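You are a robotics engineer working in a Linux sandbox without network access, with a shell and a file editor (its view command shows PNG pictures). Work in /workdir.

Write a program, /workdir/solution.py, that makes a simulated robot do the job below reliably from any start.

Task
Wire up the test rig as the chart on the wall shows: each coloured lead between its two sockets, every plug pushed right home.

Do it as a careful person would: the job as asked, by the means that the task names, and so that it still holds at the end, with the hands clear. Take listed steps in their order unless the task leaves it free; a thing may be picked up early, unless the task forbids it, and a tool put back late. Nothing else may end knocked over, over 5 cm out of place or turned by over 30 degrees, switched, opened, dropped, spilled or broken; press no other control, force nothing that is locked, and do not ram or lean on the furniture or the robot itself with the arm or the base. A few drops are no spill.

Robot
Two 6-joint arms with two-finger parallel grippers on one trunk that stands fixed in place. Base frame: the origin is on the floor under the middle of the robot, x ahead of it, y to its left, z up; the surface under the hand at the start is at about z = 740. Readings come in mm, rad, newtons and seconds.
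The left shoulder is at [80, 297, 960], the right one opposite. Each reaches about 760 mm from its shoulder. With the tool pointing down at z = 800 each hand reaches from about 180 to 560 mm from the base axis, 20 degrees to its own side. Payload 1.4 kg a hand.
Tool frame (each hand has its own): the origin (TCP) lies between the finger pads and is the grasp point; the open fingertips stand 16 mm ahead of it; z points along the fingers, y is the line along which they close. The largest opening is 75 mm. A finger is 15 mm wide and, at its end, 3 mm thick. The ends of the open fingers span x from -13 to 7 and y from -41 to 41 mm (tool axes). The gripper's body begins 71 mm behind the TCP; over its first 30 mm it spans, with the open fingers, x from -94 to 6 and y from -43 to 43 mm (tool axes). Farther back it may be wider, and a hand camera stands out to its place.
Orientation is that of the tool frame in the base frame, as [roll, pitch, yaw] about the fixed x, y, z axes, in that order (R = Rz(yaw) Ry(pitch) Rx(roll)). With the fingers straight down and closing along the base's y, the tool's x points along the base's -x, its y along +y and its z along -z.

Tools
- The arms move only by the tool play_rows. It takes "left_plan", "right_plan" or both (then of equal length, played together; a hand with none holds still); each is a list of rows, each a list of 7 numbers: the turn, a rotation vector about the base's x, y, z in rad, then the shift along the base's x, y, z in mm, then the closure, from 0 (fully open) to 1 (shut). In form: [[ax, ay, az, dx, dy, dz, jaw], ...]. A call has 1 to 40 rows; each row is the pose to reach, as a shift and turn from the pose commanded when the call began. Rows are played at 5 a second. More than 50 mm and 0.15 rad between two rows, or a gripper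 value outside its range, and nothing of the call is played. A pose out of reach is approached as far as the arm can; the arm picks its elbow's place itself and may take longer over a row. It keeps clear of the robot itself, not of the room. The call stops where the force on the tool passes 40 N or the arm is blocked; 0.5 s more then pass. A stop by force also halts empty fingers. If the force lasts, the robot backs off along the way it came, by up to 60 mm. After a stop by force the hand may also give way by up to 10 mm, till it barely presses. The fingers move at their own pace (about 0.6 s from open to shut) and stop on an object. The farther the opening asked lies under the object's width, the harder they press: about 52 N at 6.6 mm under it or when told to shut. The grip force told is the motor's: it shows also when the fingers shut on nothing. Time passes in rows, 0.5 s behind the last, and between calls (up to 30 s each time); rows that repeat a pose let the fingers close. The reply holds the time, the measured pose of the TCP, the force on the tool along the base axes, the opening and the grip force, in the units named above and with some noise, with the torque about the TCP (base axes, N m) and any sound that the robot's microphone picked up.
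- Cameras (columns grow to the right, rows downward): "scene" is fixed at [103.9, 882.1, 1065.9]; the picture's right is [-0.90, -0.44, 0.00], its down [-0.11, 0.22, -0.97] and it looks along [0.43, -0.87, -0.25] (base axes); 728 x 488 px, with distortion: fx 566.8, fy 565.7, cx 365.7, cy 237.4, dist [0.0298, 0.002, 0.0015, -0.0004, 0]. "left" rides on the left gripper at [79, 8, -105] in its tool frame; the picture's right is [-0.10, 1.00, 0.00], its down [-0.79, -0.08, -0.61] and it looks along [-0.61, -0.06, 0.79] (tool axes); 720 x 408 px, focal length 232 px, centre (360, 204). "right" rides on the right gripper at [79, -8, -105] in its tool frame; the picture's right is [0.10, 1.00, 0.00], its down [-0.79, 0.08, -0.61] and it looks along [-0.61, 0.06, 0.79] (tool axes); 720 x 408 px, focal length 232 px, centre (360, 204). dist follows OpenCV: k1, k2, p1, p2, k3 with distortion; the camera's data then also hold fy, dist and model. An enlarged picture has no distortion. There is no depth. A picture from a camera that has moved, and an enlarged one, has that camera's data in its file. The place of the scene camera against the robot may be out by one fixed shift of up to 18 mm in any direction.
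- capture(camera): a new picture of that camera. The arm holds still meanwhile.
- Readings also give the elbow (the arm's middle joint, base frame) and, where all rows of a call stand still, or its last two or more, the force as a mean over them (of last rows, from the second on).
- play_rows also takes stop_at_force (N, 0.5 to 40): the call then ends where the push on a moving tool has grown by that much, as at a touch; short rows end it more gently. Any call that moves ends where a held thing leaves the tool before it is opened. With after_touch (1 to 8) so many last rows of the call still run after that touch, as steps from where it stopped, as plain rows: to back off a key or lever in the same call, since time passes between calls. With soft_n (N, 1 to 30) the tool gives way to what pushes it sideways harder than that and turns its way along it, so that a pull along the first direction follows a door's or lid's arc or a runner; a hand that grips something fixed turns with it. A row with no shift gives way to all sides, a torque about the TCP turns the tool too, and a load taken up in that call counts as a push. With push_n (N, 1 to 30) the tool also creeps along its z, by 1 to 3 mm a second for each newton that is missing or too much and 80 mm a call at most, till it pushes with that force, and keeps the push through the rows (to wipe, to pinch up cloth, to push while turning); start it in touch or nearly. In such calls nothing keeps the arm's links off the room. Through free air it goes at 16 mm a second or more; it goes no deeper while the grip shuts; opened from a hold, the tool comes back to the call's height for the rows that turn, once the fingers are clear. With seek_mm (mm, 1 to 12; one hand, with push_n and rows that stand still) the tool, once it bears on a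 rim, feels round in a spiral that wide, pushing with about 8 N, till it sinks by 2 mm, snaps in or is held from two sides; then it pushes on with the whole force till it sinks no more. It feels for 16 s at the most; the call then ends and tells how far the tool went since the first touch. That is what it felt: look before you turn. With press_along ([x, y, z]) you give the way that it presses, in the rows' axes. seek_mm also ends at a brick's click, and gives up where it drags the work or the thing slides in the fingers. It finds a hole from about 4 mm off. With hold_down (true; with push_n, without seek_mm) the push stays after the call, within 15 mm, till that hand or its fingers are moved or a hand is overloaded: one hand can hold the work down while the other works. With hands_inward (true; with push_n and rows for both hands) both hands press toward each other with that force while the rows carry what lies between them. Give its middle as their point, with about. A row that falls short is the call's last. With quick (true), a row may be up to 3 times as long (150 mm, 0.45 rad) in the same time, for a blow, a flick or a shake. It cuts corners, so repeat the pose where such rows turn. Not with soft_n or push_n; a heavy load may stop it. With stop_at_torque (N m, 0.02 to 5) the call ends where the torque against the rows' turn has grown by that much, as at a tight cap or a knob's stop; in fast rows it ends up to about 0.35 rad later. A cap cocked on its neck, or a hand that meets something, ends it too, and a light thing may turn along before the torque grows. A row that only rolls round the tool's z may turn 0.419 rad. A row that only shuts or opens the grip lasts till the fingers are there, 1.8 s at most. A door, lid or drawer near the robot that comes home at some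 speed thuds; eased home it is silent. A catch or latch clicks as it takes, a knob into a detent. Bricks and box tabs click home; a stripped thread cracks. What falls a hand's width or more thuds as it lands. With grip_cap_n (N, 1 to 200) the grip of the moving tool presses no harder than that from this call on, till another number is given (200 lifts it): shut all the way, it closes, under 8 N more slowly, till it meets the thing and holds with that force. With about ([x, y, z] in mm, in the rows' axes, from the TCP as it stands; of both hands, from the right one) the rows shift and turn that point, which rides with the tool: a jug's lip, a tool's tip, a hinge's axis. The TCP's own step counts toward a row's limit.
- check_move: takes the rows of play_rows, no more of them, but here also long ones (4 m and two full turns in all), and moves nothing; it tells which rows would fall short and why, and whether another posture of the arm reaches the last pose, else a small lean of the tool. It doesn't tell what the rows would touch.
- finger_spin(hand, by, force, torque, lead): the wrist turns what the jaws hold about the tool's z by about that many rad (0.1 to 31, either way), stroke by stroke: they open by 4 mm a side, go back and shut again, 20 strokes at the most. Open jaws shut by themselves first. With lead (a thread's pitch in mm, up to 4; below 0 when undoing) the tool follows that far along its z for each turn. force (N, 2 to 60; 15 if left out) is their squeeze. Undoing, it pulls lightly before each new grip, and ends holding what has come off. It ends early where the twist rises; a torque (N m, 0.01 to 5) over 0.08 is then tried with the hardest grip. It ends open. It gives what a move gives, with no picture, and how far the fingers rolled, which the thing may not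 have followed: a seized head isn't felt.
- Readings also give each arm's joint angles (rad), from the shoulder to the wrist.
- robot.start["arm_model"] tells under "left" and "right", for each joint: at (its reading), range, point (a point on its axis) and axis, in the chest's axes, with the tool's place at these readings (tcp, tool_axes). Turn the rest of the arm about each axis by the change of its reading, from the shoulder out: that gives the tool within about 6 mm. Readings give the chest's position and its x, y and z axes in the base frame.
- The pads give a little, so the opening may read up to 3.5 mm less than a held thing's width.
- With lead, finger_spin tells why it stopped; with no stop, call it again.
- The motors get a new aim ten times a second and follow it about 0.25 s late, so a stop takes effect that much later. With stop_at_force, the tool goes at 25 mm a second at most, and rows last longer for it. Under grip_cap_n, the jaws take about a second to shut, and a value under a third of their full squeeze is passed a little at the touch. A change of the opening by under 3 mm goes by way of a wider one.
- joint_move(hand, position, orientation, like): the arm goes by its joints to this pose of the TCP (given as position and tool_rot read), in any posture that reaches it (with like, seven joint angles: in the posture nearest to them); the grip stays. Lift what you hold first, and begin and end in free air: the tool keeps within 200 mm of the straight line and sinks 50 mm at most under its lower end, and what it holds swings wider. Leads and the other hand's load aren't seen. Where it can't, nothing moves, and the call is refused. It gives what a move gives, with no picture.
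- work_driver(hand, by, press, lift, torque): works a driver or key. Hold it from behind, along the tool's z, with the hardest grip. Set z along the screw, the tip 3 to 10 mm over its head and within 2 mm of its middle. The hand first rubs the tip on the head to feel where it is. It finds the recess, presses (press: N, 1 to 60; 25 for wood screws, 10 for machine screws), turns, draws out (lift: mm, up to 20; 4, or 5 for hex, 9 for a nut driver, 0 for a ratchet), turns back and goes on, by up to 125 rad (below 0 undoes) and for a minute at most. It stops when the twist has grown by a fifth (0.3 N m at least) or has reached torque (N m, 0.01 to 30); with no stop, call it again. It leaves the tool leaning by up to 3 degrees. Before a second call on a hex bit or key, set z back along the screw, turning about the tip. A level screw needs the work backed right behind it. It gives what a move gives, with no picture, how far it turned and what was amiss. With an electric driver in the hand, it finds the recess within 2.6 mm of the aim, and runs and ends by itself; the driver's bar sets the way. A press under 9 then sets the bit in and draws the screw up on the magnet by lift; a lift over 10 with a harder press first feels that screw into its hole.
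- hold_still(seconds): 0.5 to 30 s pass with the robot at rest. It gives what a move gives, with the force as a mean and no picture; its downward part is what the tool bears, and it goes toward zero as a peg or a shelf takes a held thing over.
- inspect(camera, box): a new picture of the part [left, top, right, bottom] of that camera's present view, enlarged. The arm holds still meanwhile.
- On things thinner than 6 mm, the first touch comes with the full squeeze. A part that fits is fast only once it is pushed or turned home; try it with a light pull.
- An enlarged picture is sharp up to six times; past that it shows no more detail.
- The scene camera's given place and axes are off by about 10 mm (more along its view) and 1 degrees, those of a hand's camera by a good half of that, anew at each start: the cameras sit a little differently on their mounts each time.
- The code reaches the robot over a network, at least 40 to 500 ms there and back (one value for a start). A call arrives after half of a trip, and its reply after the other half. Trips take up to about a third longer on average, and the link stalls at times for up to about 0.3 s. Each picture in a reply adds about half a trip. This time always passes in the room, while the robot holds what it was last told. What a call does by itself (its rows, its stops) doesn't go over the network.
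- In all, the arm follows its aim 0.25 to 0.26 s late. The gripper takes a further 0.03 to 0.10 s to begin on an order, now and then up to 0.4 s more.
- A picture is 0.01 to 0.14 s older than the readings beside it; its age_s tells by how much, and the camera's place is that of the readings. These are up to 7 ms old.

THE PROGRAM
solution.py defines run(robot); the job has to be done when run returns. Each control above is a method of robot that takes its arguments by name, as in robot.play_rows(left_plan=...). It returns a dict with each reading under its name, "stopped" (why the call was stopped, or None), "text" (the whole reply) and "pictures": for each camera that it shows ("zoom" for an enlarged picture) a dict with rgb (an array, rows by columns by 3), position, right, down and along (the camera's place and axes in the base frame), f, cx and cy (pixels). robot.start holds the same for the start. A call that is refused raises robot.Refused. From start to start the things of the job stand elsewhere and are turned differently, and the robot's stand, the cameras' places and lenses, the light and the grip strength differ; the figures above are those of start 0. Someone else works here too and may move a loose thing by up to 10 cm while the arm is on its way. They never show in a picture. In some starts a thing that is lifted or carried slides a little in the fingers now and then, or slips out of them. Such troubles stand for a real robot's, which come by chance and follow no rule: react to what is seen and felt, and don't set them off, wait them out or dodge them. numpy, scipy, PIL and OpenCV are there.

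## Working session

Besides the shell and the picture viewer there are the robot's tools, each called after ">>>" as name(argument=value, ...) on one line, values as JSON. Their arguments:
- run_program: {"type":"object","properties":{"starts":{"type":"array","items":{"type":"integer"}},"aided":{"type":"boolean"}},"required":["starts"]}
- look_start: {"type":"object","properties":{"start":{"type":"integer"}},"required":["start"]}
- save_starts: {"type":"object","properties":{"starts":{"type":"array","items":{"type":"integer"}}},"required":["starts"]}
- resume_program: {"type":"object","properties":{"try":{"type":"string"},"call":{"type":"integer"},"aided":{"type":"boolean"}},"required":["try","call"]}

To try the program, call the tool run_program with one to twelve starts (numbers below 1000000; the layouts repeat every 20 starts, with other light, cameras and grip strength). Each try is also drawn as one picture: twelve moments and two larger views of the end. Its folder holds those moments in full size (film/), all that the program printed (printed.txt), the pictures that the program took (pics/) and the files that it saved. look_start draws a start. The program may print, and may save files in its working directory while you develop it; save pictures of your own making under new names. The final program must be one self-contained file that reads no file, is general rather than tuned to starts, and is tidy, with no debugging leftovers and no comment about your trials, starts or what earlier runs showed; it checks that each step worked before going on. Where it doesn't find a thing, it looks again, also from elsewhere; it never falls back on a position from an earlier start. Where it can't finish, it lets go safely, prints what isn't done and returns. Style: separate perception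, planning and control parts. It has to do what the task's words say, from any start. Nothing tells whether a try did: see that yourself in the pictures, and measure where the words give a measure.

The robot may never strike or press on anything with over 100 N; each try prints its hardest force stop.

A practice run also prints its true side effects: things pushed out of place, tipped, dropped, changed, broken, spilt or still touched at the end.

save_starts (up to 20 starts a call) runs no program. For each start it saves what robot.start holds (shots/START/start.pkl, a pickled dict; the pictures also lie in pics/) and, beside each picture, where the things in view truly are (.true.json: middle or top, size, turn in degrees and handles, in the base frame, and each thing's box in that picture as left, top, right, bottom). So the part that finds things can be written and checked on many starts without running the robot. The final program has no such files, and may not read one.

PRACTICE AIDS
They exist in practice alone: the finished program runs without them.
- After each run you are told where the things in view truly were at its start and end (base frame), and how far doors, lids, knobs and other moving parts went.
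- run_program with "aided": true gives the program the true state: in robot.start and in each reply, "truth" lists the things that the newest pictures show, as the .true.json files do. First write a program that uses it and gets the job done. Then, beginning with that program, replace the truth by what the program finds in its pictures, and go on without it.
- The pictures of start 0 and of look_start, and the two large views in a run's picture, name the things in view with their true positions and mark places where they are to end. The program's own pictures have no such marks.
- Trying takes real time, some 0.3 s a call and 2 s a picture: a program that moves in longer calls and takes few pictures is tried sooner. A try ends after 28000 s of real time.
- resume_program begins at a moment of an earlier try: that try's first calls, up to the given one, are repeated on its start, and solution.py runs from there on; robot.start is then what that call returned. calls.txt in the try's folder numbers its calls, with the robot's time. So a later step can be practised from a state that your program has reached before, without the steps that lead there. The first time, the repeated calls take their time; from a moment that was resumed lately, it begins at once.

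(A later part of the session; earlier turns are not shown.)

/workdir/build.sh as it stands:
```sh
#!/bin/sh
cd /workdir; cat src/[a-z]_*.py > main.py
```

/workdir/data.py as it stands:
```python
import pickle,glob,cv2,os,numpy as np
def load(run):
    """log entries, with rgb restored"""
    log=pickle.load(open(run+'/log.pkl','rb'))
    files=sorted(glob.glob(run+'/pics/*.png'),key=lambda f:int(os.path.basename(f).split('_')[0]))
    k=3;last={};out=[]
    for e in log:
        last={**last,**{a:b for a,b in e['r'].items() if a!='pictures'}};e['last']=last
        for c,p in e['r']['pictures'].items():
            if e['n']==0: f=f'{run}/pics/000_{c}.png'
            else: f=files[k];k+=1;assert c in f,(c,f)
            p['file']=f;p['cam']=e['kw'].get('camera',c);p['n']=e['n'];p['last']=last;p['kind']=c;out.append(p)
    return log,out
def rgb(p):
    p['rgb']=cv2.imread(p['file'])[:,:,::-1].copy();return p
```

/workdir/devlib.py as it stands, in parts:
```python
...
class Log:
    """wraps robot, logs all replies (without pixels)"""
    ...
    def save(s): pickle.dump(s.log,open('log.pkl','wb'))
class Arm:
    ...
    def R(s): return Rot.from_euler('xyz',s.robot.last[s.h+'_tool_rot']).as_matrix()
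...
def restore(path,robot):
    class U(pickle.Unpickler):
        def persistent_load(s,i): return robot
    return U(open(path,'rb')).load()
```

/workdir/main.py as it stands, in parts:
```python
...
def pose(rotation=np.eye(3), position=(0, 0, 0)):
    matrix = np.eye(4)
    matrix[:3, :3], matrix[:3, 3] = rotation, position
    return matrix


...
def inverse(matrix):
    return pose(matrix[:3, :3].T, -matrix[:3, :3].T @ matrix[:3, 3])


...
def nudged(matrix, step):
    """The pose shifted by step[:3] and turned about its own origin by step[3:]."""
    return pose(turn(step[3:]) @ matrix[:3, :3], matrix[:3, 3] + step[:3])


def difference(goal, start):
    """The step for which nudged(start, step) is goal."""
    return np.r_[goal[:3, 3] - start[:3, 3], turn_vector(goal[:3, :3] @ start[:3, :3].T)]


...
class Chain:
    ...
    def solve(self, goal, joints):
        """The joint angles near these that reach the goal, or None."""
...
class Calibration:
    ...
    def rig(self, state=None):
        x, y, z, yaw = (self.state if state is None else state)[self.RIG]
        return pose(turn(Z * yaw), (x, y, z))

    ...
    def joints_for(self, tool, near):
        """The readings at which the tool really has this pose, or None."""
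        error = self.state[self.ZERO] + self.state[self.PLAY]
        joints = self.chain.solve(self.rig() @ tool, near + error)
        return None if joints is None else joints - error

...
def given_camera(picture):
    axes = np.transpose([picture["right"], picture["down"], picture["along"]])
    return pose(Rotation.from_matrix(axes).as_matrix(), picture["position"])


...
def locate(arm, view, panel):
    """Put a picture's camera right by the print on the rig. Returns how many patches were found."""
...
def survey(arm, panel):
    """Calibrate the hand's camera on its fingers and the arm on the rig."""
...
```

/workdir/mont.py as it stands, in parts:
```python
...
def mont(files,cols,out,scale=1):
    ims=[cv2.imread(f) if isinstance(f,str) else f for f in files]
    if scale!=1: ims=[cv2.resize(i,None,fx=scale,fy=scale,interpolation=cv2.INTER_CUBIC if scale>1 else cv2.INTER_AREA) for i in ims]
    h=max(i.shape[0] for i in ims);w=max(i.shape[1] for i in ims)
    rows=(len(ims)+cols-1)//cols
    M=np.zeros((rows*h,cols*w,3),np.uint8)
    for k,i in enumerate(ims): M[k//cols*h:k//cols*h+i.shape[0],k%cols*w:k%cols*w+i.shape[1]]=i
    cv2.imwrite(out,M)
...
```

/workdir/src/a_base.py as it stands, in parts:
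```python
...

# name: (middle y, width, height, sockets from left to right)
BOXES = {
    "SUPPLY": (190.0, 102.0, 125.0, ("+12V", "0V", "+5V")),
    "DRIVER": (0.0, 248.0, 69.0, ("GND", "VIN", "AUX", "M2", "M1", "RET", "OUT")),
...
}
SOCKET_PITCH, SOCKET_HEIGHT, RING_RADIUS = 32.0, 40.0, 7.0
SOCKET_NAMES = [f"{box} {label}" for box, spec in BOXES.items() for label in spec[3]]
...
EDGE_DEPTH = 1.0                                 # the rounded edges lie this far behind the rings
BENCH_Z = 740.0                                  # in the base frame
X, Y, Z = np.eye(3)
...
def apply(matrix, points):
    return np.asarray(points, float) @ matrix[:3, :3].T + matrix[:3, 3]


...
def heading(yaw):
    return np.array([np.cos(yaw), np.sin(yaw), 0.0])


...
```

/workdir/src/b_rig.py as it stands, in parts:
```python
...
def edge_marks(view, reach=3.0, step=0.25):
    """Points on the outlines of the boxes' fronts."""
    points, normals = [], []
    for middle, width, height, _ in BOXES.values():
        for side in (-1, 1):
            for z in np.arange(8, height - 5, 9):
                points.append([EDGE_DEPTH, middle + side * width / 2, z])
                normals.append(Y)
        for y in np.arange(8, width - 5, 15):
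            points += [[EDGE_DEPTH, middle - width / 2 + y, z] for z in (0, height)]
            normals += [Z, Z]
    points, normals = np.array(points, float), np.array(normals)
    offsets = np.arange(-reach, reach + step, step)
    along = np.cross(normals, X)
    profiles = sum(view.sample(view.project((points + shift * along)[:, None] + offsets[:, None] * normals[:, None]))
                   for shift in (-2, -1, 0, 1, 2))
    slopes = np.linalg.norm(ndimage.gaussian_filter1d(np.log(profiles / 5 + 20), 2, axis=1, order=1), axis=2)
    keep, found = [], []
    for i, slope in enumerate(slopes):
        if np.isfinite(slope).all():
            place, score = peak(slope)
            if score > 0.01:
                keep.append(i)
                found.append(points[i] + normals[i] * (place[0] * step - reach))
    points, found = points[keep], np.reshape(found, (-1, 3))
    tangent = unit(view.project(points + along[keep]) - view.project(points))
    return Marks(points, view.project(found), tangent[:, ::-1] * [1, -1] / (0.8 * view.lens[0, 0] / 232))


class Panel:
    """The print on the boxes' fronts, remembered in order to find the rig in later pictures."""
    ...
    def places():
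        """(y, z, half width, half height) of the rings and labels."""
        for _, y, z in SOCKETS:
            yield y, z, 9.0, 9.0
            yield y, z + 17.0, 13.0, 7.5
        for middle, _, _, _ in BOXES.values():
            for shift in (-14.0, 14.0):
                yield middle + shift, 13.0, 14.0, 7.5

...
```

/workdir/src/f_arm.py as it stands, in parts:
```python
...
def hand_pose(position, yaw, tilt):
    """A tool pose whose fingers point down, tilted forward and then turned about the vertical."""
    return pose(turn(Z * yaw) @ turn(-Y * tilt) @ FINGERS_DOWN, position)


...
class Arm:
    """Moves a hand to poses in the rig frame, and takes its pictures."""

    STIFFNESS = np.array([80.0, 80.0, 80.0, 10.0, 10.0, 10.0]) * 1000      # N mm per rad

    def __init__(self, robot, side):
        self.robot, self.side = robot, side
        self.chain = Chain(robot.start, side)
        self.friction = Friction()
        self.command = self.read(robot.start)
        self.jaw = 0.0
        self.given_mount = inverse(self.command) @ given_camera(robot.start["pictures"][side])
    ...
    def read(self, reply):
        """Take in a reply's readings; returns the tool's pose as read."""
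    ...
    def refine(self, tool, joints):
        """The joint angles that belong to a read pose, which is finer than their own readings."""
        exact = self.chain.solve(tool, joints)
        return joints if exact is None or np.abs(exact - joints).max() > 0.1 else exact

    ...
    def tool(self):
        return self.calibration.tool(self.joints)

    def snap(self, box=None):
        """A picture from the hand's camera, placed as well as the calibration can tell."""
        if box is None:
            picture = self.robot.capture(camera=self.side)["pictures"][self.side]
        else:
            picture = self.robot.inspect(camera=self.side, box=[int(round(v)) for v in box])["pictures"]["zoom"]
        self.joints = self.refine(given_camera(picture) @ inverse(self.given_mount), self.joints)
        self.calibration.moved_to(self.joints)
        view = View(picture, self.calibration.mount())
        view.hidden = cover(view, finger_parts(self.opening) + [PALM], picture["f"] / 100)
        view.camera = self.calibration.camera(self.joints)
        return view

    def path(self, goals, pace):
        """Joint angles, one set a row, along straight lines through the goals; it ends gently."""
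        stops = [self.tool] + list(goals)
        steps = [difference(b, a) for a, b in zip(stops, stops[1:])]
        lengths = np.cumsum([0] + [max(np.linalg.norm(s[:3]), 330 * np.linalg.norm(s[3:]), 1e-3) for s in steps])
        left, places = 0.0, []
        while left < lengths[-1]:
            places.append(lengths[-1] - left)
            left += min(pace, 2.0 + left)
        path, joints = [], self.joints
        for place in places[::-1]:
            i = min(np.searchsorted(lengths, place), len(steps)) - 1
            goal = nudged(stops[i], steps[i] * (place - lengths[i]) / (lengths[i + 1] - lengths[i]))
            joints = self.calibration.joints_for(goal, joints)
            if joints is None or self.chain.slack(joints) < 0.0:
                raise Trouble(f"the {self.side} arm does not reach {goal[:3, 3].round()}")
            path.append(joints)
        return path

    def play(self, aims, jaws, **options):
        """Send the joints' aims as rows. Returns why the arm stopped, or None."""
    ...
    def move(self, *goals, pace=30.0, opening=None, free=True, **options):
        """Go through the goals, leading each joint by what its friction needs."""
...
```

```bash
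cd /workdir; cat runs/009_start0/printed.txt | sed 's/ w 10.8//' | cut -c1-150
```

```text
start vis21 1 [-54.1   31.82  52.61] [-0.09 -0.21  0.1 ] F [-0.4 -0.8  1.7] [([518.0, 270.0, 783.0], -91.0, 89)]
== offset 1 0
pre vis21 7 [-51.66  33.3   54.35] [ 0.19 -0.51 -0.17] F [-3.5  0.1  0.5] [([520.0, 271.0, 785.0], -91.0, 90)]
soft None vis20 9 [-42.8   32.8   51.52] [ 0.07 -0.24 -0.11] F [-7.9  0.8 -1.2] [([529.0, 270.0, 782.0], -91.0, 89)]
out None vis22 11 [-58.14  33.87  53.65] [ 0.18 -0.08  0.11] F [ 3.2 -0.8 -1.4] [([514.0, 272.0, 784.0], -91.0, 89)]
== offset 2 0
pre vis21 17 [-54.94  33.39  53.13] [0.13 0.21 0.02] F [-4.   0.1  1. ] [([517.0, 271.0, 784.0], -91.0, 89)]
soft None vis20 19 [-42.45  32.69  51.54] [ 0.1  -0.38  0.06] F [-7.8  0.1 -0.4] [([530.0, 270.0, 782.0], -91.0, 89)]
out None vis22 21 [-56.79  33.    53.74] [ 0.12 -0.14  0.07] F [ 2.8 -0.9 -1.1] [([515.0, 271.0, 784.0], -91.0, 89)]
== offset 3 0
pre vis22 27 [-53.99  33.7   52.08] [ 0.04  0.25 -0.08] F [-4.1  1.2  1.5] [([518.0, 271.0, 783.0], -91.0, 89)]
soft None vis20 29 [-42.26  32.82  51.82] [-0.21 -0.17 -0.23] F [-8.4 -0.1 -0.4] [([530.0, 270.0, 782.0], -91.0, 89)]
out None vis22 31 [-55.52  34.57  52.94] [0.2  0.13 0.01] F [ 4.   0.1 -1.4] [([517.0, 273.0, 783.0], -91.0, 89)]
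== offset 0 1
pre vis22 37 [-53.34  31.6   53.74] [0.09 0.08 0.  ] F [-4.   0.7  1.2] [([519.0, 269.0, 784.0], -91.0, 89)]
soft None vis20 39 [-42.84  32.32  51.92] [ 0.15 -0.26  0.35] F [-7.4 -0.1 -0.7] [([529.0, 270.0, 783.0], -90.0, 89)]
out None vis23 41 [-59.04  32.8   52.55] [0.2  0.11 0.31] F [ 3.6 -0.3 -2. ] [([513.0, 271.0, 783.0], -91.0, 89)]
== offset 0 2
pre vis22 47 [-54.22  31.8   54.89] [ 0.01 -0.1   0.05] F [-3.3  0.7  1.2] [([518.0, 270.0, 785.0], -91.0, 89)]
soft None vis20 49 [-45.07  32.29  52.48] [0.33 0.28 0.44] F [-7.9 -0.2 -1.2] [([527.0, 270.0, 783.0], -91.0, 88)]
out None vis23 51 [-59.37  32.95  56.27] [0.37 0.04 0.27] F [ 3.  -1.1 -1.5] [([513.0, 271.0, 787.0], -91.0, 88)]
== offset 0 3
pre vis23 57 [-53.14  29.41  56.74] [ 0.08 -0.17 -0.12] F [-3.6 -0.3  0.8] [([519.0, 267.0, 787.0], -91.0, 89)]
soft None vis22 59 [-49.2   30.65  54.97] [-0.05  0.91 -0.27] F [-12.1  -0.7   2. ] [([523.0, 268.0, 785.0], -91.0, 88)]
out None vis24 61 [-64.28  32.26  57.53] [ 0.03  0.03 -0.11] F [ 3.3 -0.5 -1.5] [([508.0, 270.0, 788.0], -91.0, 89)]
== offset -2 0
pre vis22 67 [-51.91  30.44  54.08] [ 0.02 -0.29  0.18] F [-2.5  0.3  0.8] [([520.0, 268.0, 785.0], -91.0, 89)]
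soft None vis22 69 [-49.22  29.53  52.86] [ 0.14  0.93 -0.02] F [-11.5   0.6   3.3] [([523.0, 267.0, 783.0], -91.0, 88)]
out None vis23 71 [-63.76  30.94  54.03] [0.24 0.06 0.11] F [ 3.7 -0.4 -1.6] [([508.0, 269.0, 785.0], -91.0, 89)]
== offset 0 -2
pre vis22 77 [-53.64  29.53  51.05] [ 0.12 -0.06 -0.43] F [-3.7 -0.3 -0.6] [([518.0, 267.0, 782.0], -91.0, 89)]
soft None vis21 79 [-49.09  30.07  50.11] [-0.22  1.13 -0.43] F [-13.4   0.4   3.5] [([523.0, 268.0, 780.0], -91.0, 88)]
out None vis23 81 [-63.92  33.94  51.21] [ 0.46 -0.05  0.2 ] F [ 3.5  0.8 -2. ] [([508.0, 272.0, 782.0], -91.0, 89)]
== offset -3 0
pre vis23 87 [-54.57  27.43  53.44] [-0.15  0.23 -0.31] F [-3.2  0.6  0.3] [([517.0, 265.0, 784.0], -91.0, 89)]
soft None vis22 89 [-49.45  27.15  51.91] [-0.08  1.01 -0.25] F [-10.5   0.1   1.9] [([522.0, 265.0, 782.0], -91.0, 88)]
out None vis23 91 [-64.35  29.96  52.9 ] [0.14 0.01 0.1 ] F [ 3.4 -0.1 -1.9] [([508.0, 268.0, 784.0], -91.0, 89)]
== offset 0 -3
pre vis22 97 [-54.46  31.07  48.71] [0.04 0.11 0.09] F [-4.  -0.2  0.7] [([517.0, 269.0, 779.0], -91.0, 89)]
soft None vis21 99 [-42.42  32.69  51.63] [-0.1  -0.27 -0.15] F [-8.7 -0.2  0.4] [([530.0, 271.0, 782.0], -91.0, 89)]
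out None vis23 101 [-56.64  33.36  50.03] [-0.11 -0.09  0.17] F [ 3.7  0.7 -1.1] [([516.0, 272.0, 781.0], -91.0, 89)]
```

```bash
cd /workdir; cat > an5.py <<'E'
import sys,pickle,numpy as np
from main import *
from devlib import restore
import matplotlib; matplotlib.use('Agg'); import matplotlib.pyplot as plt
np.set_printoptions(precision=2,suppress=True,linewidth=200)
L=restore('runs/006_start0/front.ck',None)[0];ch=L.chain;cmd=L.command;side='left'
log=pickle.load(open('runs/009_start0/log.pkl','rb'))
def rd(r): return pose(Rotation.from_euler('xyz',r[side+'_tool_rot']).as_matrix(),r[side+'_position'])
q=L.joints;qc=ch.solve(cmd,q)
for e in log[1:62]:
    r=e['r']
    if e['name']=='play_rows':
        row=np.array(e['kw'][side+'_plan'][-1]);cmd=nudged(cmd,np.r_[row[3:6],row[:3]])
        q1=ch.solve(rd(r),q);qc1=ch.solve(cmd,q1)
        print(e['n'],len(e['kw'][side+'_plan']),'dq',np.degrees(q1-q),'lead',np.degrees(qc1-q1),end=' ');q=q1
    else:
        p=list(r['pictures'].values())[0];q1=ch.solve(given_camera(p)@inverse(L.given_mount),q);print('creep',np.degrees(q1-q));q=q1
print(np.degrees(L.friction.state.T))
E
python3 an5.py 2>&1 | tail -40
```

```text
Traceback (most recent call last):
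  File "/workdir/an5.py", line 4, in <module>
    import matplotlib; matplotlib.use('Agg'); import matplotlib.pyplot as plt
    ^^^^^^^^^^^^^^^^^
ModuleNotFoundError: No module named 'matplotlib'
```

```bash
cd /workdir; sed -i '/matplotlib/d' an5.py; python3 an5.py 2>&1 | tail -40
```

```text
creep [ 0.    0.   -0.    0.   -0.01 -0.01]
2 4 dq [ 0.12 -1.48  2.75 -0.94  0.2   0.06] lead [-0.09 -1.74  1.1  -1.15 -0.16 -1.01] creep [-0.02 -0.22 -0.12  0.4  -0.04 -0.11]
4 4 dq [-0.18  1.23 -1.74  0.38 -0.24 -0.54] lead [-0.32  0.92 -0.87  0.48 -0.51 -0.63] creep [ 0.03 -0.17 -0.2   0.42  0.01  0.01]
6 3 dq [-0.22  0.92 -1.12 -0.4   0.02  0.14] lead [-0.23  0.96 -0.8  -0.7   0.06  0.8 ] creep [ 0.03 -0.25 -0.06  0.3   0.04 -0.04]
8 7 dq [-0.13  2.1  -2.5   0.28 -0.12 -0.13] lead [-0.37 -0.1  -2.64 -6.23 -0.4  -0.43] creep [ 0.   -0.21 -0.23  0.52  0.01 -0.02]
10 7 dq [ 0.4  -2.61  4.15 -1.19  0.29  0.34] lead [ 0.22 -1.55  0.98 -1.08  0.56  0.7 ] creep [-0.   -0.13 -0.17  0.35 -0.05 -0.03]
12 4 dq [ 0.   -1.12  2.52 -1.16 -0.15  0.09] lead [ 0.07 -1.45  0.66 -0.92 -0.62  0.7 ] creep [ 0.03 -0.23 -0.05  0.27  0.01 -0.07]
14 4 dq [-0.34  1.39 -1.91  0.38 -0.43 -0.18] lead [-0.04  1.14 -1.16  0.69 -0.4  -0.62] creep [ 0.09 -0.24 -0.19  0.61  0.12  0.02]
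16 4 dq [-0.11  1.09 -1.4   0.37  0.2   0.1 ] lead [-0.11  1.26 -1.11  0.41  0.61  0.67] creep [ 0.1  -0.15 -0.14  0.4   0.14  0.04]
18 7 dq [-0.16  2.26 -2.85 -0.29 -0.15 -0.24] lead [-0.36  0.09 -2.64 -6.47 -0.43 -0.61] creep [ 0.   -0.18 -0.05  0.26 -0.05 -0.09]
20 7 dq [ 0.41 -2.48  3.78 -0.91  0.12  0.33] lead [ 0.06 -1.44  0.96 -1.2   0.36  0.38] creep [ 0.02 -0.2  -0.09  0.34 -0.03 -0.09]
22 4 dq [-0.28 -1.03  2.92 -1.97 -0.32 -0.2 ] lead [-0.09 -1.53  0.31 -0.25 -0.48 -0.63] creep [ 0.04 -0.23 -0.18  0.49  0.03 -0.04]
24 4 dq [-0.14  1.24 -1.91  0.66 -0.13  0.14] lead [-0.2   1.25 -1.33  0.86 -0.43  0.61] creep [-0.   -0.19 -0.14  0.35  0.02 -0.04]
26 3 dq [-0.13  1.34 -1.64  0.73 -0.06 -0.05] lead [-0.33  1.05 -1.07  0.55 -0.55 -0.65] creep [-0.01 -0.21 -0.15  0.43 -0.04 -0.07]
28 7 dq [-0.24  1.92 -2.73  0.01 -0.34 -0.23] lead [-0.44  0.04 -2.58 -6.6  -0.11 -0.62] creep [ 0.05 -0.16 -0.18  0.36  0.08  0.01]
30 7 dq [ 0.39 -2.09  3.39 -0.78  0.56  0.17] lead [ 0.08 -1.88  1.29 -1.28  0.38  0.54] creep [ 0.01 -0.17 -0.04  0.28 -0.   -0.  ]
32 4 dq [ 0.47 -1.53  2.43 -0.93  0.15  0.34] lead [ 0.46 -1.57  0.94 -0.99  0.64  0.79] creep [ 0.05 -0.2  -0.17  0.46  0.08 -0.  ]
34 4 dq [-0.29  1.09 -0.87 -0.44 -0.22  0.04] lead [-0.04  1.27 -1.41 -0.6  -0.41  0.82] creep [ 0.04 -0.13 -0.15  0.34  0.01 -0.03]
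36 4 dq [-0.13  1.33 -1.9   0.74  0.03  0.09] lead [-0.03  1.12 -1.04  0.44  0.06  0.88] creep [ 0.06 -0.15 -0.13  0.36  0.05  0.04]
38 7 dq [-0.27  1.98 -2.49 -0.09  0.08 -0.13] lead [-0.17  0.08 -2.79 -6.57 -0.43 -0.63] creep [-0.01 -0.2  -0.05  0.23 -0.01 -0.09]
40 7 dq [ 0.43 -2.44  3.85 -0.86  0.08  0.21] lead [ 0.21 -1.67  1.04 -1.16  0.31  0.58] creep [ 0.   -0.2   0.21  0.   -0.02 -0.02]
42 4 dq [-0.01 -1.19  2.02 -0.82 -0.53 -0.17] lead [ 0.59 -1.64  0.73 -0.73 -0.2  -0.48] creep [ 0.05 -0.21 -0.12  0.37  0.09  0.04]
44 4 dq [-0.04  1.22 -1.7   0.33 -0.08 -0.04] lead [ 0.28  1.15 -1.22  0.58 -0.28 -0.57] creep [ 0.06 -0.19 -0.19  0.47  0.12  0.04]
46 3 dq [-0.19  1.01 -1.08 -0.01 -0.02 -0.05] lead [ 0.04  1.24 -1.38  0.75 -0.37 -0.63] creep [ 0.02 -0.19 -0.1   0.34  0.01  0.01]
48 7 dq [-0.27  2.1  -2.83  0.81  0.38 -0.02] lead [-0.08  0.23 -3.03 -6.89 -0.53 -0.79] creep [-0.02 -0.14 -0.16  0.33 -0.1  -0.13]
50 7 dq [ 0.33 -2.87  4.12 -1.35 -0.07  0.06] lead [ 0.33 -1.52  1.28 -1.56  0.29  0.69] creep [ 0.02 -0.21  0.08  0.19  0.04 -0.02]
52 4 dq [ 0.35 -0.7   1.72 -0.89 -0.18  0.14] lead [ 0.28 -1.67  0.94 -1.03 -0.57  0.75] creep [ 0.06 -0.19 -0.17  0.44  0.05  0.09]
54 4 dq [-0.35  1.44 -1.6  -0.32 -0.24 -0.14] lead [-0.09  0.99 -1.16 -0.61 -0.69 -0.65] creep [ 0.02 -0.14 -0.15  0.29 -0.01 -0.07]
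56 3 dq [-0.09  0.88 -1.36  0.65 -0.04  0.02] lead [-0.37  1.08 -1.09  0.7  -0.76 -0.78] creep [-0.02 -0.24 -0.14  0.44 -0.04 -0.06]
58 7 dq [-0.44  1.33 -1.92  1.13 -0.37 -0.3 ] lead [-0.51  0.82 -3.45 -7.41 -0.24 -0.74] creep [ 0.   -0.14 -0.17  0.32 -0.05 -0.1 ]
60 7 dq [ 0.31 -3.03  5.29 -2.83  0.3   0.25] lead [ 0.18 -1.38  1.01 -1.47  0.67  0.75] creep [-0.   -0.19 -0.15  0.25 -0.01 -0.04]
[[ 0.03 -0.25 -0.19 -0.05  0.05 -0.11]
 [ 0.38  1.35  0.99  0.83  0.67  0.72]]
```

```bash
cd /workdir; python3 - <<'E'
import re
s=open('src/f_arm.py').read()
s=s.replace("""        self.joints = self.refine(given_camera(picture) @ inverse(self.given_mount), self.joints)
""","")
s=s.replace("left += min(pace, 2.0 + left)","left += min(pace, self.END[0] + self.END[1] * left)")
s=s.replace("    STIFFNESS =","    END = (2.0, 1.0)\n    STIFFNESS =")
open('src/f_arm.py','w').write(s)
E
./build.sh; cat > solution.py <<'E'
import sys; sys.path.insert(0,'/workdir')
from exp import *
def run(robot):
    robot=Log(robot)
    try:
        L=Arm(robot,'left');rng=np.random.default_rng(0)
        L.calibration.state[:2]=500,200
        P=lambda x,y,z:hand_pose((x,y,z),0,T)
        L.move(P(-150,100,120));L.move(P(-70,30,120))
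        res={}
        for k in range(10):
          for mode in 'ABCD':
            y=rng.uniform(-60,160);g=P(-50,y,120)
            L.END=(2,1);L.move(P(-70+rng.normal(0,2),y+rng.normal(0,1.5),120+rng.normal(0,1.5)))
            if mode=='A': L.move(g)
            if mode=='B': L.END=(.7,.4);L.move(g)
            if mode=='C': L.END=(3,0);L.move(g)
            if mode=='D':
                L.move(g);q=L.calibration.joints_for(g,L.joints);b=L.friction.state
                amp=[1.3,1.3,1.2,1.1,1.0,.9,.8,.7,.6,0]
                L.play([q+b[:,0]+b[:,1]*a*(-1)**i for i,a in enumerate(amp)],[0]*10)
            e=difference(L.tool,g);res.setdefault(mode,[]).append(np.r_[e[:3],np.degrees(L.joints-L.calibration.joints_for(g,L.joints))])
        for m,v in res.items(): print(m,'mean',np.mean(v[1:],0),'sd',np.std(v[1:],0))
        print(np.degrees(L.friction.state.T))
    finally: robot.save()
E
```

```text
(no output)
```

>>> run_program(starts=[0,2,3])

```text
start 0: the program ran to its end; ended at 203 s after 92 calls; force stops 0; side effects: none; picture: runs/010_start0/film.png
truly, at the start (base frame, mm): green test lead middle [389.0, 486.0, 742.0]; green test plug middle [492.0, 441.0, 746.0], turned -125.0 degrees; green test plug middle [468.0, 406.0, 746.0], turned -125.0 degrees; red test lead middle [312.0, 343.0, 742.0]; red test plug middle [424.0, 336.0, 746.0], turned -104.0 degrees; red test plug middle [413.0, 295.0, 746.0], turned -104.0 degrees; white test lead middle [384.0, 242.0, 742.0]; white test plug middle [495.0, 261.0, 746.0], turned -91.0 degrees; white test plug middle [494.0, 219.0, 746.0], turned -91.0 degrees; black test lead middle [372.0, 113.0, 742.0]; black test plug middle [472.0, 161.0, 746.0], turned -72.0 degrees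; black test plug middle [485.0, 121.0, 746.0], turned -72.0 degrees; orange test lead middle [302.0, 56.0, 742.0]; orange test plug middle [408.0, 92.0, 746.0], turned -77.0 degrees; orange test plug middle [413.0, 55.0, 746.0], turned -82.0 degrees; yellow test lead middle [330.0, -2.0, 742.0]
truly, at the end (base frame, mm): green test lead middle [389.0, 486.0, 742.0]; green test plug middle [492.0, 441.0, 746.0], turned -125.0 degrees; green test plug middle [468.0, 406.0, 746.0], turned -125.0 degrees; red test lead middle [312.0, 343.0, 742.0]; red test plug middle [424.0, 336.0, 746.0], turned -104.0 degrees; red test plug middle [413.0, 295.0, 746.0], turned -104.0 degrees; white test lead middle [384.0, 242.0, 742.0]; white test plug middle [495.0, 261.0, 746.0], turned -91.0 degrees; white test plug middle [494.0, 219.0, 746.0], turned -91.0 degrees; black test lead middle [372.0, 113.0, 742.0]; black test plug middle [472.0, 161.0, 746.0], turned -72.0 degrees; black test plug middle [485.0, 121.0, 746.0], turned -72.0 degrees; orange test lead middle [302.0, 56.0, 742.0]; orange test plug middle [408.0, 92.0, 746.0], turned -77.0 degrees; orange test plug middle [413.0, 55.0, 746.0], turned -82.0 degrees; yellow test lead middle [330.0, -2.0, 742.0]
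A mean [ 0.23 -0.51 -0.21  0.02  0.08 -0.06 -0.02 -0.09  0.04] sd [0.68 0.77 1.1  0.1  0.15 0.13 0.12 0.15 0.17]
B mean [ 0.84 -0.27  0.5   0.07  0.03 -0.06 -0.16  0.11  0.09] sd [1.5  0.61 0.93 0.09 0.13 0.29 0.32 0.17 0.18]
C mean [ 0.01  0.16  0.09 -0.03 -0.03  0.04 -0.06 -0.02 -0.03] sd [0.33 0.61 0.69 0.1  0.11 0.12 0.16 0.11 0.12]
D mean [-1.29 -0.27 -1.01  0.11  0.02  0.09  0.18  0.09  0.03] sd [1.26 0.69 1.14 0.09 0.09 0.23 0.21 0.09 0.08]
[[-0.03 -0.2  -0.59  0.87  0.13 -0.03]
 [ 0.38  1.15  1.11  0.73  0.59  0.74]]

start 2: the program ran to its end; ended at 208 s after 92 calls; force stops 0; side effects: none; picture: runs/010_start2/film.png
truly, at the start (base frame, mm): green test lead middle [310.0, 387.0, 742.0]; green test plug middle [421.0, 398.0, 746.0], turned -95.0 degrees; green test plug middle [417.0, 357.0, 746.0], turned -95.0 degrees; red test lead middle [324.0, 272.0, 744.0]; red test plug middle [429.0, 315.0, 746.0], turned -80.0 degrees; red test plug middle [434.0, 271.0, 746.0], turned -77.0 degrees; white test lead middle [381.0, 234.0, 742.0]; white test plug middle [494.0, 225.0, 746.0], turned -102.0 degrees; white test plug middle [480.0, 186.0, 746.0], turned -108.0 degrees; black test lead middle [347.0, 117.0, 742.0]; black test plug middle [457.0, 136.0, 746.0], turned -91.0 degrees; black test plug middle [456.0, 94.0, 746.0], turned -91.0 degrees; orange test lead middle [309.0, 33.0, 742.0]; orange test plug middle [421.0, 27.0, 746.0], turned -104.0 degrees; orange test plug middle [411.0, -14.0, 746.0], turned -104.0 degrees; yellow test lead middle [303.0, -62.0, 742.0]
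truly, at the end (base frame, mm): green test lead middle [310.0, 387.0, 742.0]; green test plug middle [421.0, 398.0, 746.0], turned -95.0 degrees; green test plug middle [417.0, 357.0, 746.0], turned -95.0 degrees; red test lead middle [324.0, 272.0, 744.0]; red test plug middle [429.0, 315.0, 746.0], turned -80.0 degrees; red test plug middle [434.0, 271.0, 746.0], turned -77.0 degrees; white test lead middle [381.0, 234.0, 742.0]; white test plug middle [494.0, 225.0, 746.0], turned -102.0 degrees; white test plug middle [480.0, 186.0, 746.0], turned -108.0 degrees; black test lead middle [347.0, 117.0, 742.0]; black test plug middle [457.0, 136.0, 746.0], turned -91.0 degrees; black test plug middle [456.0, 94.0, 746.0], turned -91.0 degrees; orange test lead middle [309.0, 33.0, 742.0]; orange test plug middle [421.0, 27.0, 746.0], turned -104.0 degrees; orange test plug middle [411.0, -14.0, 746.0], turned -104.0 degrees; yellow test lead middle [303.0, -62.0, 742.0]
A mean [ 0.42 -0.09 -0.    0.02  0.04  0.04 -0.24  0.   -0.08] sd [0.88 1.06 0.69 0.18 0.21 0.25 0.22 0.26 0.12]
B mean [ 0.2  -0.83  0.46  0.16 -0.03 -0.04  0.    0.08  0.02] sd [1.   0.65 0.72 0.13 0.17 0.24 0.35 0.14 0.17]
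C mean [ 0.48 -0.36 -0.07  0.08  0.08 -0.03 -0.13  0.06  0.02] sd [0.92 1.14 0.53 0.19 0.11 0.17 0.25 0.2  0.2 ]
D mean [-0.43  0.44  0.43 -0.01 -0.1  -0.    0.15  0.13  0.04] sd [0.52 0.65 1.25 0.15 0.22 0.08 0.13 0.18 0.13]
[[ 0.17  0.09 -0.48  0.32  0.4   0.13]
 [ 0.54  1.1   1.05  1.07  0.86  0.71]]

start 3: the program ran to its end; ended at 213 s after 92 calls; force stops 0; side effects: none; picture: runs/010_start3/film.png
truly, at the start (base frame, mm): green test lead middle [387.0, 285.0, 742.0]; green test plug middle [493.0, 320.0, 746.0], turned -82.0 degrees; green test plug middle [499.0, 278.0, 746.0], turned -82.0 degrees; red test lead middle [393.0, 220.0, 742.0]; red test plug middle [503.0, 238.0, 746.0], turned -92.0 degrees; red test plug middle [502.0, 196.0, 746.0], turned -92.0 degrees; white test lead middle [373.0, 106.0, 742.0]; white test plug middle [477.0, 147.0, 746.0], turned -80.0 degrees; white test plug middle [485.0, 105.0, 746.0], turned -80.0 degrees; black test lead middle [332.0, 48.0, 742.0]; black test plug middle [442.0, 69.0, 746.0], turned -90.0 degrees; black test plug middle [442.0, 27.0, 746.0], turned -90.0 degrees; orange test lead middle [330.0, -22.0, 742.0]; orange test plug middle [442.0, -31.0, 746.0], turned -105.0 degrees; orange test plug middle [430.0, -71.0, 746.0], turned -105.0 degrees; yellow test lead middle [345.0, -134.0, 742.0]
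truly, at the end (base frame, mm): green test lead middle [387.0, 285.0, 742.0]; green test plug middle [493.0, 320.0, 746.0], turned -82.0 degrees; green test plug middle [499.0, 278.0, 746.0], turned -82.0 degrees; red test lead middle [393.0, 220.0, 742.0]; red test plug middle [503.0, 238.0, 746.0], turned -92.0 degrees; red test plug middle [502.0, 196.0, 746.0], turned -92.0 degrees; white test lead middle [373.0, 106.0, 742.0]; white test plug middle [477.0, 147.0, 746.0], turned -80.0 degrees; white test plug middle [485.0, 105.0, 746.0], turned -80.0 degrees; black test lead middle [332.0, 48.0, 742.0]; black test plug middle [442.0, 69.0, 746.0], turned -90.0 degrees; black test plug middle [442.0, 27.0, 746.0], turned -90.0 degrees; orange test lead middle [330.0, -22.0, 742.0]; orange test plug middle [442.0, -31.0, 746.0], turned -105.0 degrees; orange test plug middle [430.0, -71.0, 746.0], turned -105.0 degrees; yellow test lead middle [345.0, -134.0, 742.0]
A mean [ 0.21 -0.3   0.27  0.04 -0.02  0.01 -0.09 -0.01 -0.03] sd [1.08 0.81 1.22 0.1  0.25 0.31 0.23 0.11 0.13]
B mean [ 0.58  0.06  0.28  0.03 -0.04  0.12 -0.34  0.07 -0.01] sd [1.24 0.98 0.83 0.17 0.21 0.36 0.45 0.14 0.15]
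C mean [ 0.46 -0.48 -0.09  0.07  0.12 -0.1  -0.06  0.06  0.  ] sd [1.89 1.42 1.07 0.21 0.25 0.24 0.29 0.19 0.16]
D mean [-0.96 -0.92 -0.81  0.22  0.03  0.09  0.07  0.18  0.16] sd [1.21 0.56 1.27 0.09 0.16 0.2  0.1  0.14 0.09]
[[ 0.29 -0.05 -0.08 -0.02  0.29  0.45]
 [ 0.57  1.12  1.14  1.25  0.76  0.77]]
```

```bash
cd /workdir; python3 - <<'E'
import data,mont,numpy as np
np.set_printoptions(precision=2,suppress=True)
log,pics=data.load('runs/004_start3')
for p in pics: print(p['n'],p['cam'],p['kind'],np.array(p['position']),np.array(p['along']),round(p['f']))
mont.mont([p['file'] for p in pics[3:] if p['cam']=='left'],3,'v/m.png',.66)
E
```

```text
0 scene scene [ 103.4  759.4 1142.1] [ 0.44 -0.84 -0.31] 623
0 right right [ 202.3 -441.  1092.6] [ 0.59  0.05 -0.8 ] 232
0 left left [ 211.7  178.6 1135.1] [ 0.62 -0.07 -0.78] 232
2 left left [254.2 206.7 943.7] [ 0.95 -0.07 -0.32] 232
3 right right [ 253.5 -141.6  945. ] [ 0.95  0.08 -0.3 ] 232
4 left zoom [254.2 206.8 943.7] [ 0.95 -0.07 -0.32] 696
5 right zoom [ 253.4 -141.6  944.9] [ 0.95  0.08 -0.3 ] 696
7 left left [307.6 336.1 864.7] [ 0.96 -0.05 -0.27] 232
8 right right [307.2 -47.  866.8] [ 0.96  0.07 -0.27] 232
10 left left [314.7 109.4 866.6] [ 0.97 -0.08 -0.24] 232
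11 right right [ 315.5 -226.5  857.2] [ 0.96  0.04 -0.27] 232
13 left left [ 318.2  287.9 1008.9] [ 0.62 -0.05 -0.78] 232
14 right right [ 323.3  -63.  1008.5] [ 0.62  0.07 -0.78] 232
16 left left [ 335.3  210.  1021.5] [ 0.89 -0.06  0.44] 232
17 right right [ 276.5 -319.   941.8] [ 0.79  0.52 -0.32] 232
18 left zoom [ 335.3  210.  1021.5] [ 0.89 -0.06  0.44] 464
```

View /workdir/v/m.png

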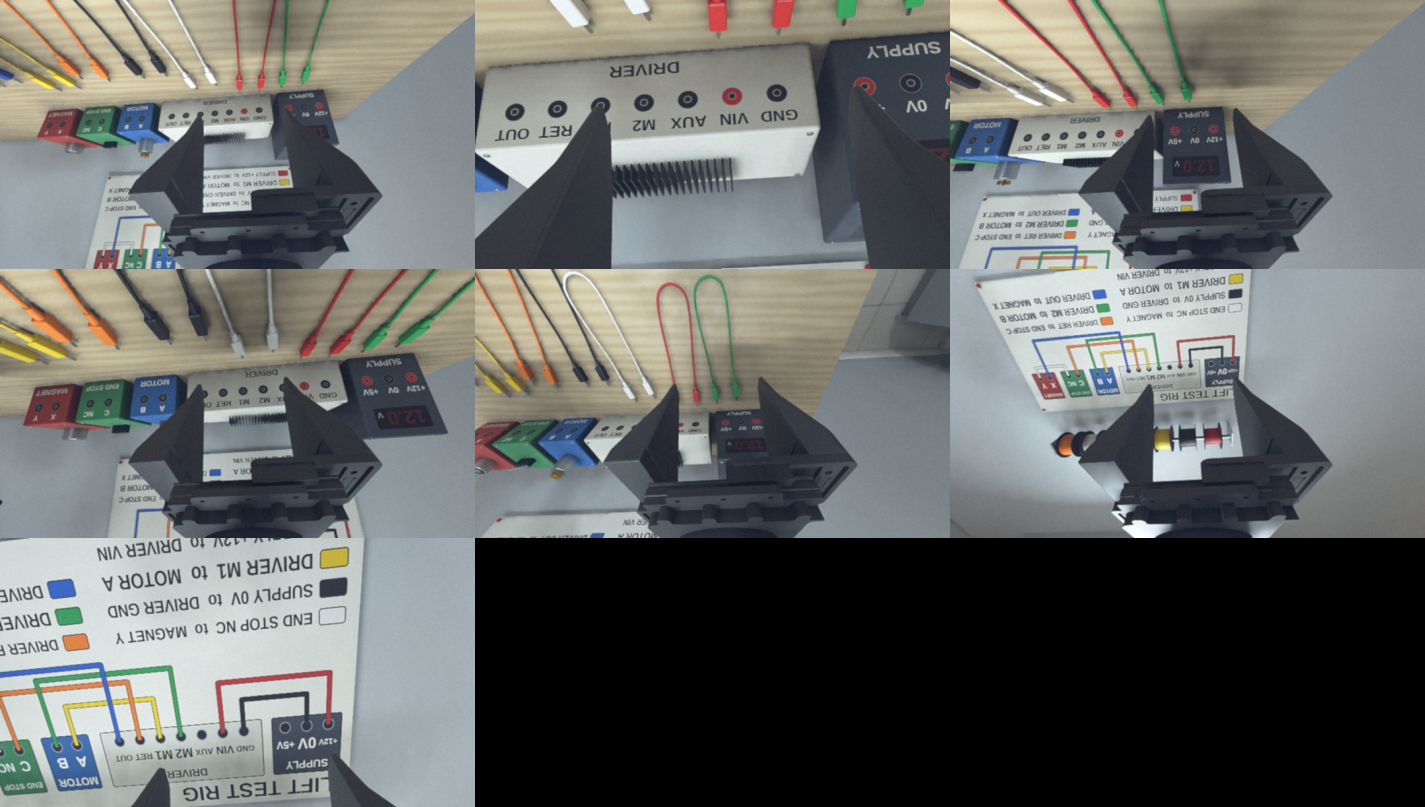

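```bash
cd /workdir; python3 - <<'E'
s=open('src/a_base.py').read()
s=s.replace("125.0, (","127.0, (").replace(" 69.0, ("," 71.0, (").replace("32.0, 40.0, 7.0","32.0, 42.0, 7.0")
s=s.replace("# name: (middle y, width, height,","# name: (middle y, width, top z,")
s=s.replace("BENCH_Z =","FOOT = 2.0                                       # the boxes stand this far above the bench\nBENCH_Z =")
open('src/a_base.py','w').write(s)
s=open('src/b_rig.py').read()
s=s.replace("for z in (0, height)]","for z in (FOOT, height)]").replace("np.arange(8, height - 5, 9)","np.arange(10, height - 5, 9)").replace("middle + shift, 13.0, 14.0","middle + shift, 15.0, 14.0")
open('src/b_rig.py','w').write(s)
s=open('src/f_arm.py').read()
s=s.replace("END = (2.0, 1.0)","END = (3.0, 0.8)")
open('src/f_arm.py','w').write(s)
E
./build.sh; cat > solution.py <<'E'
import sys; sys.path.insert(0,'/workdir')
from exp import *
import pickle
def run(robot):
    robot=Log(robot);out=[];truth={}
    def add(kind,a,v,n,extra=None):
        v.rgb=v.rgb.astype(np.uint8);out.append((kind,a.side,v,n,a.tool,extra))
        for t in robot.last.get('truth',[]):
            if 'plug' in t['name']: truth[t['name'].split()[0],round(t['centre'][1]/8)]=t
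    try:
        L=Arm(robot,'left');R=Arm(robot,'right');panel=Panel()
        for a,s in ((L,1),(R,-1)):
            survey(a,panel)
            for y in ((130,-30) if s>0 else (-330,-170)):
                a.move(hand_pose((-180,y,195),0,np.radians(5)),pace=45);v=a.snap();add('bench',a,v,locate(a,v,panel))
            c=[t for t in truth.values() if s*t['centre'][1]>-40];c.sort(key=lambda t:t['centre'][1])
            for t in c[::3][:3]:
                p=apply(inverse(a.calibration.rig()),t['centre']);yaw=np.radians(t['yaw']+90);p[2]=65
                try: a.move(hand_pose(p-20*heading(yaw),yaw,T),opening=24)
                except Trouble as e: print(e);continue
                v=a.snap();add('close',a,v,locate(a,v,panel),t);v=a.snap((240,50,480,186));add('zoom',a,v,0,t)
            a.move(hand_pose((-150,a.tool[1,3],200),0,T),pace=45)
            if s>0:
                a.move(hand_pose((-110,-40,360),0,np.radians(82)),pace=45);v=a.snap();add('chart',a,v,0);v=a.snap((150,0,570,238));add('chartzoom',a,v,0)
            a.move(inverse(a.calibration.rig())@hand_pose((300,350*s,950),0,.2),pace=45,opening=75)
    finally:
        pickle.dump((out,list(truth.values()),L.calibration.state,R.calibration.state),open('views.pkl','wb'));robot.save()
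E
```

```text
(no output)
```

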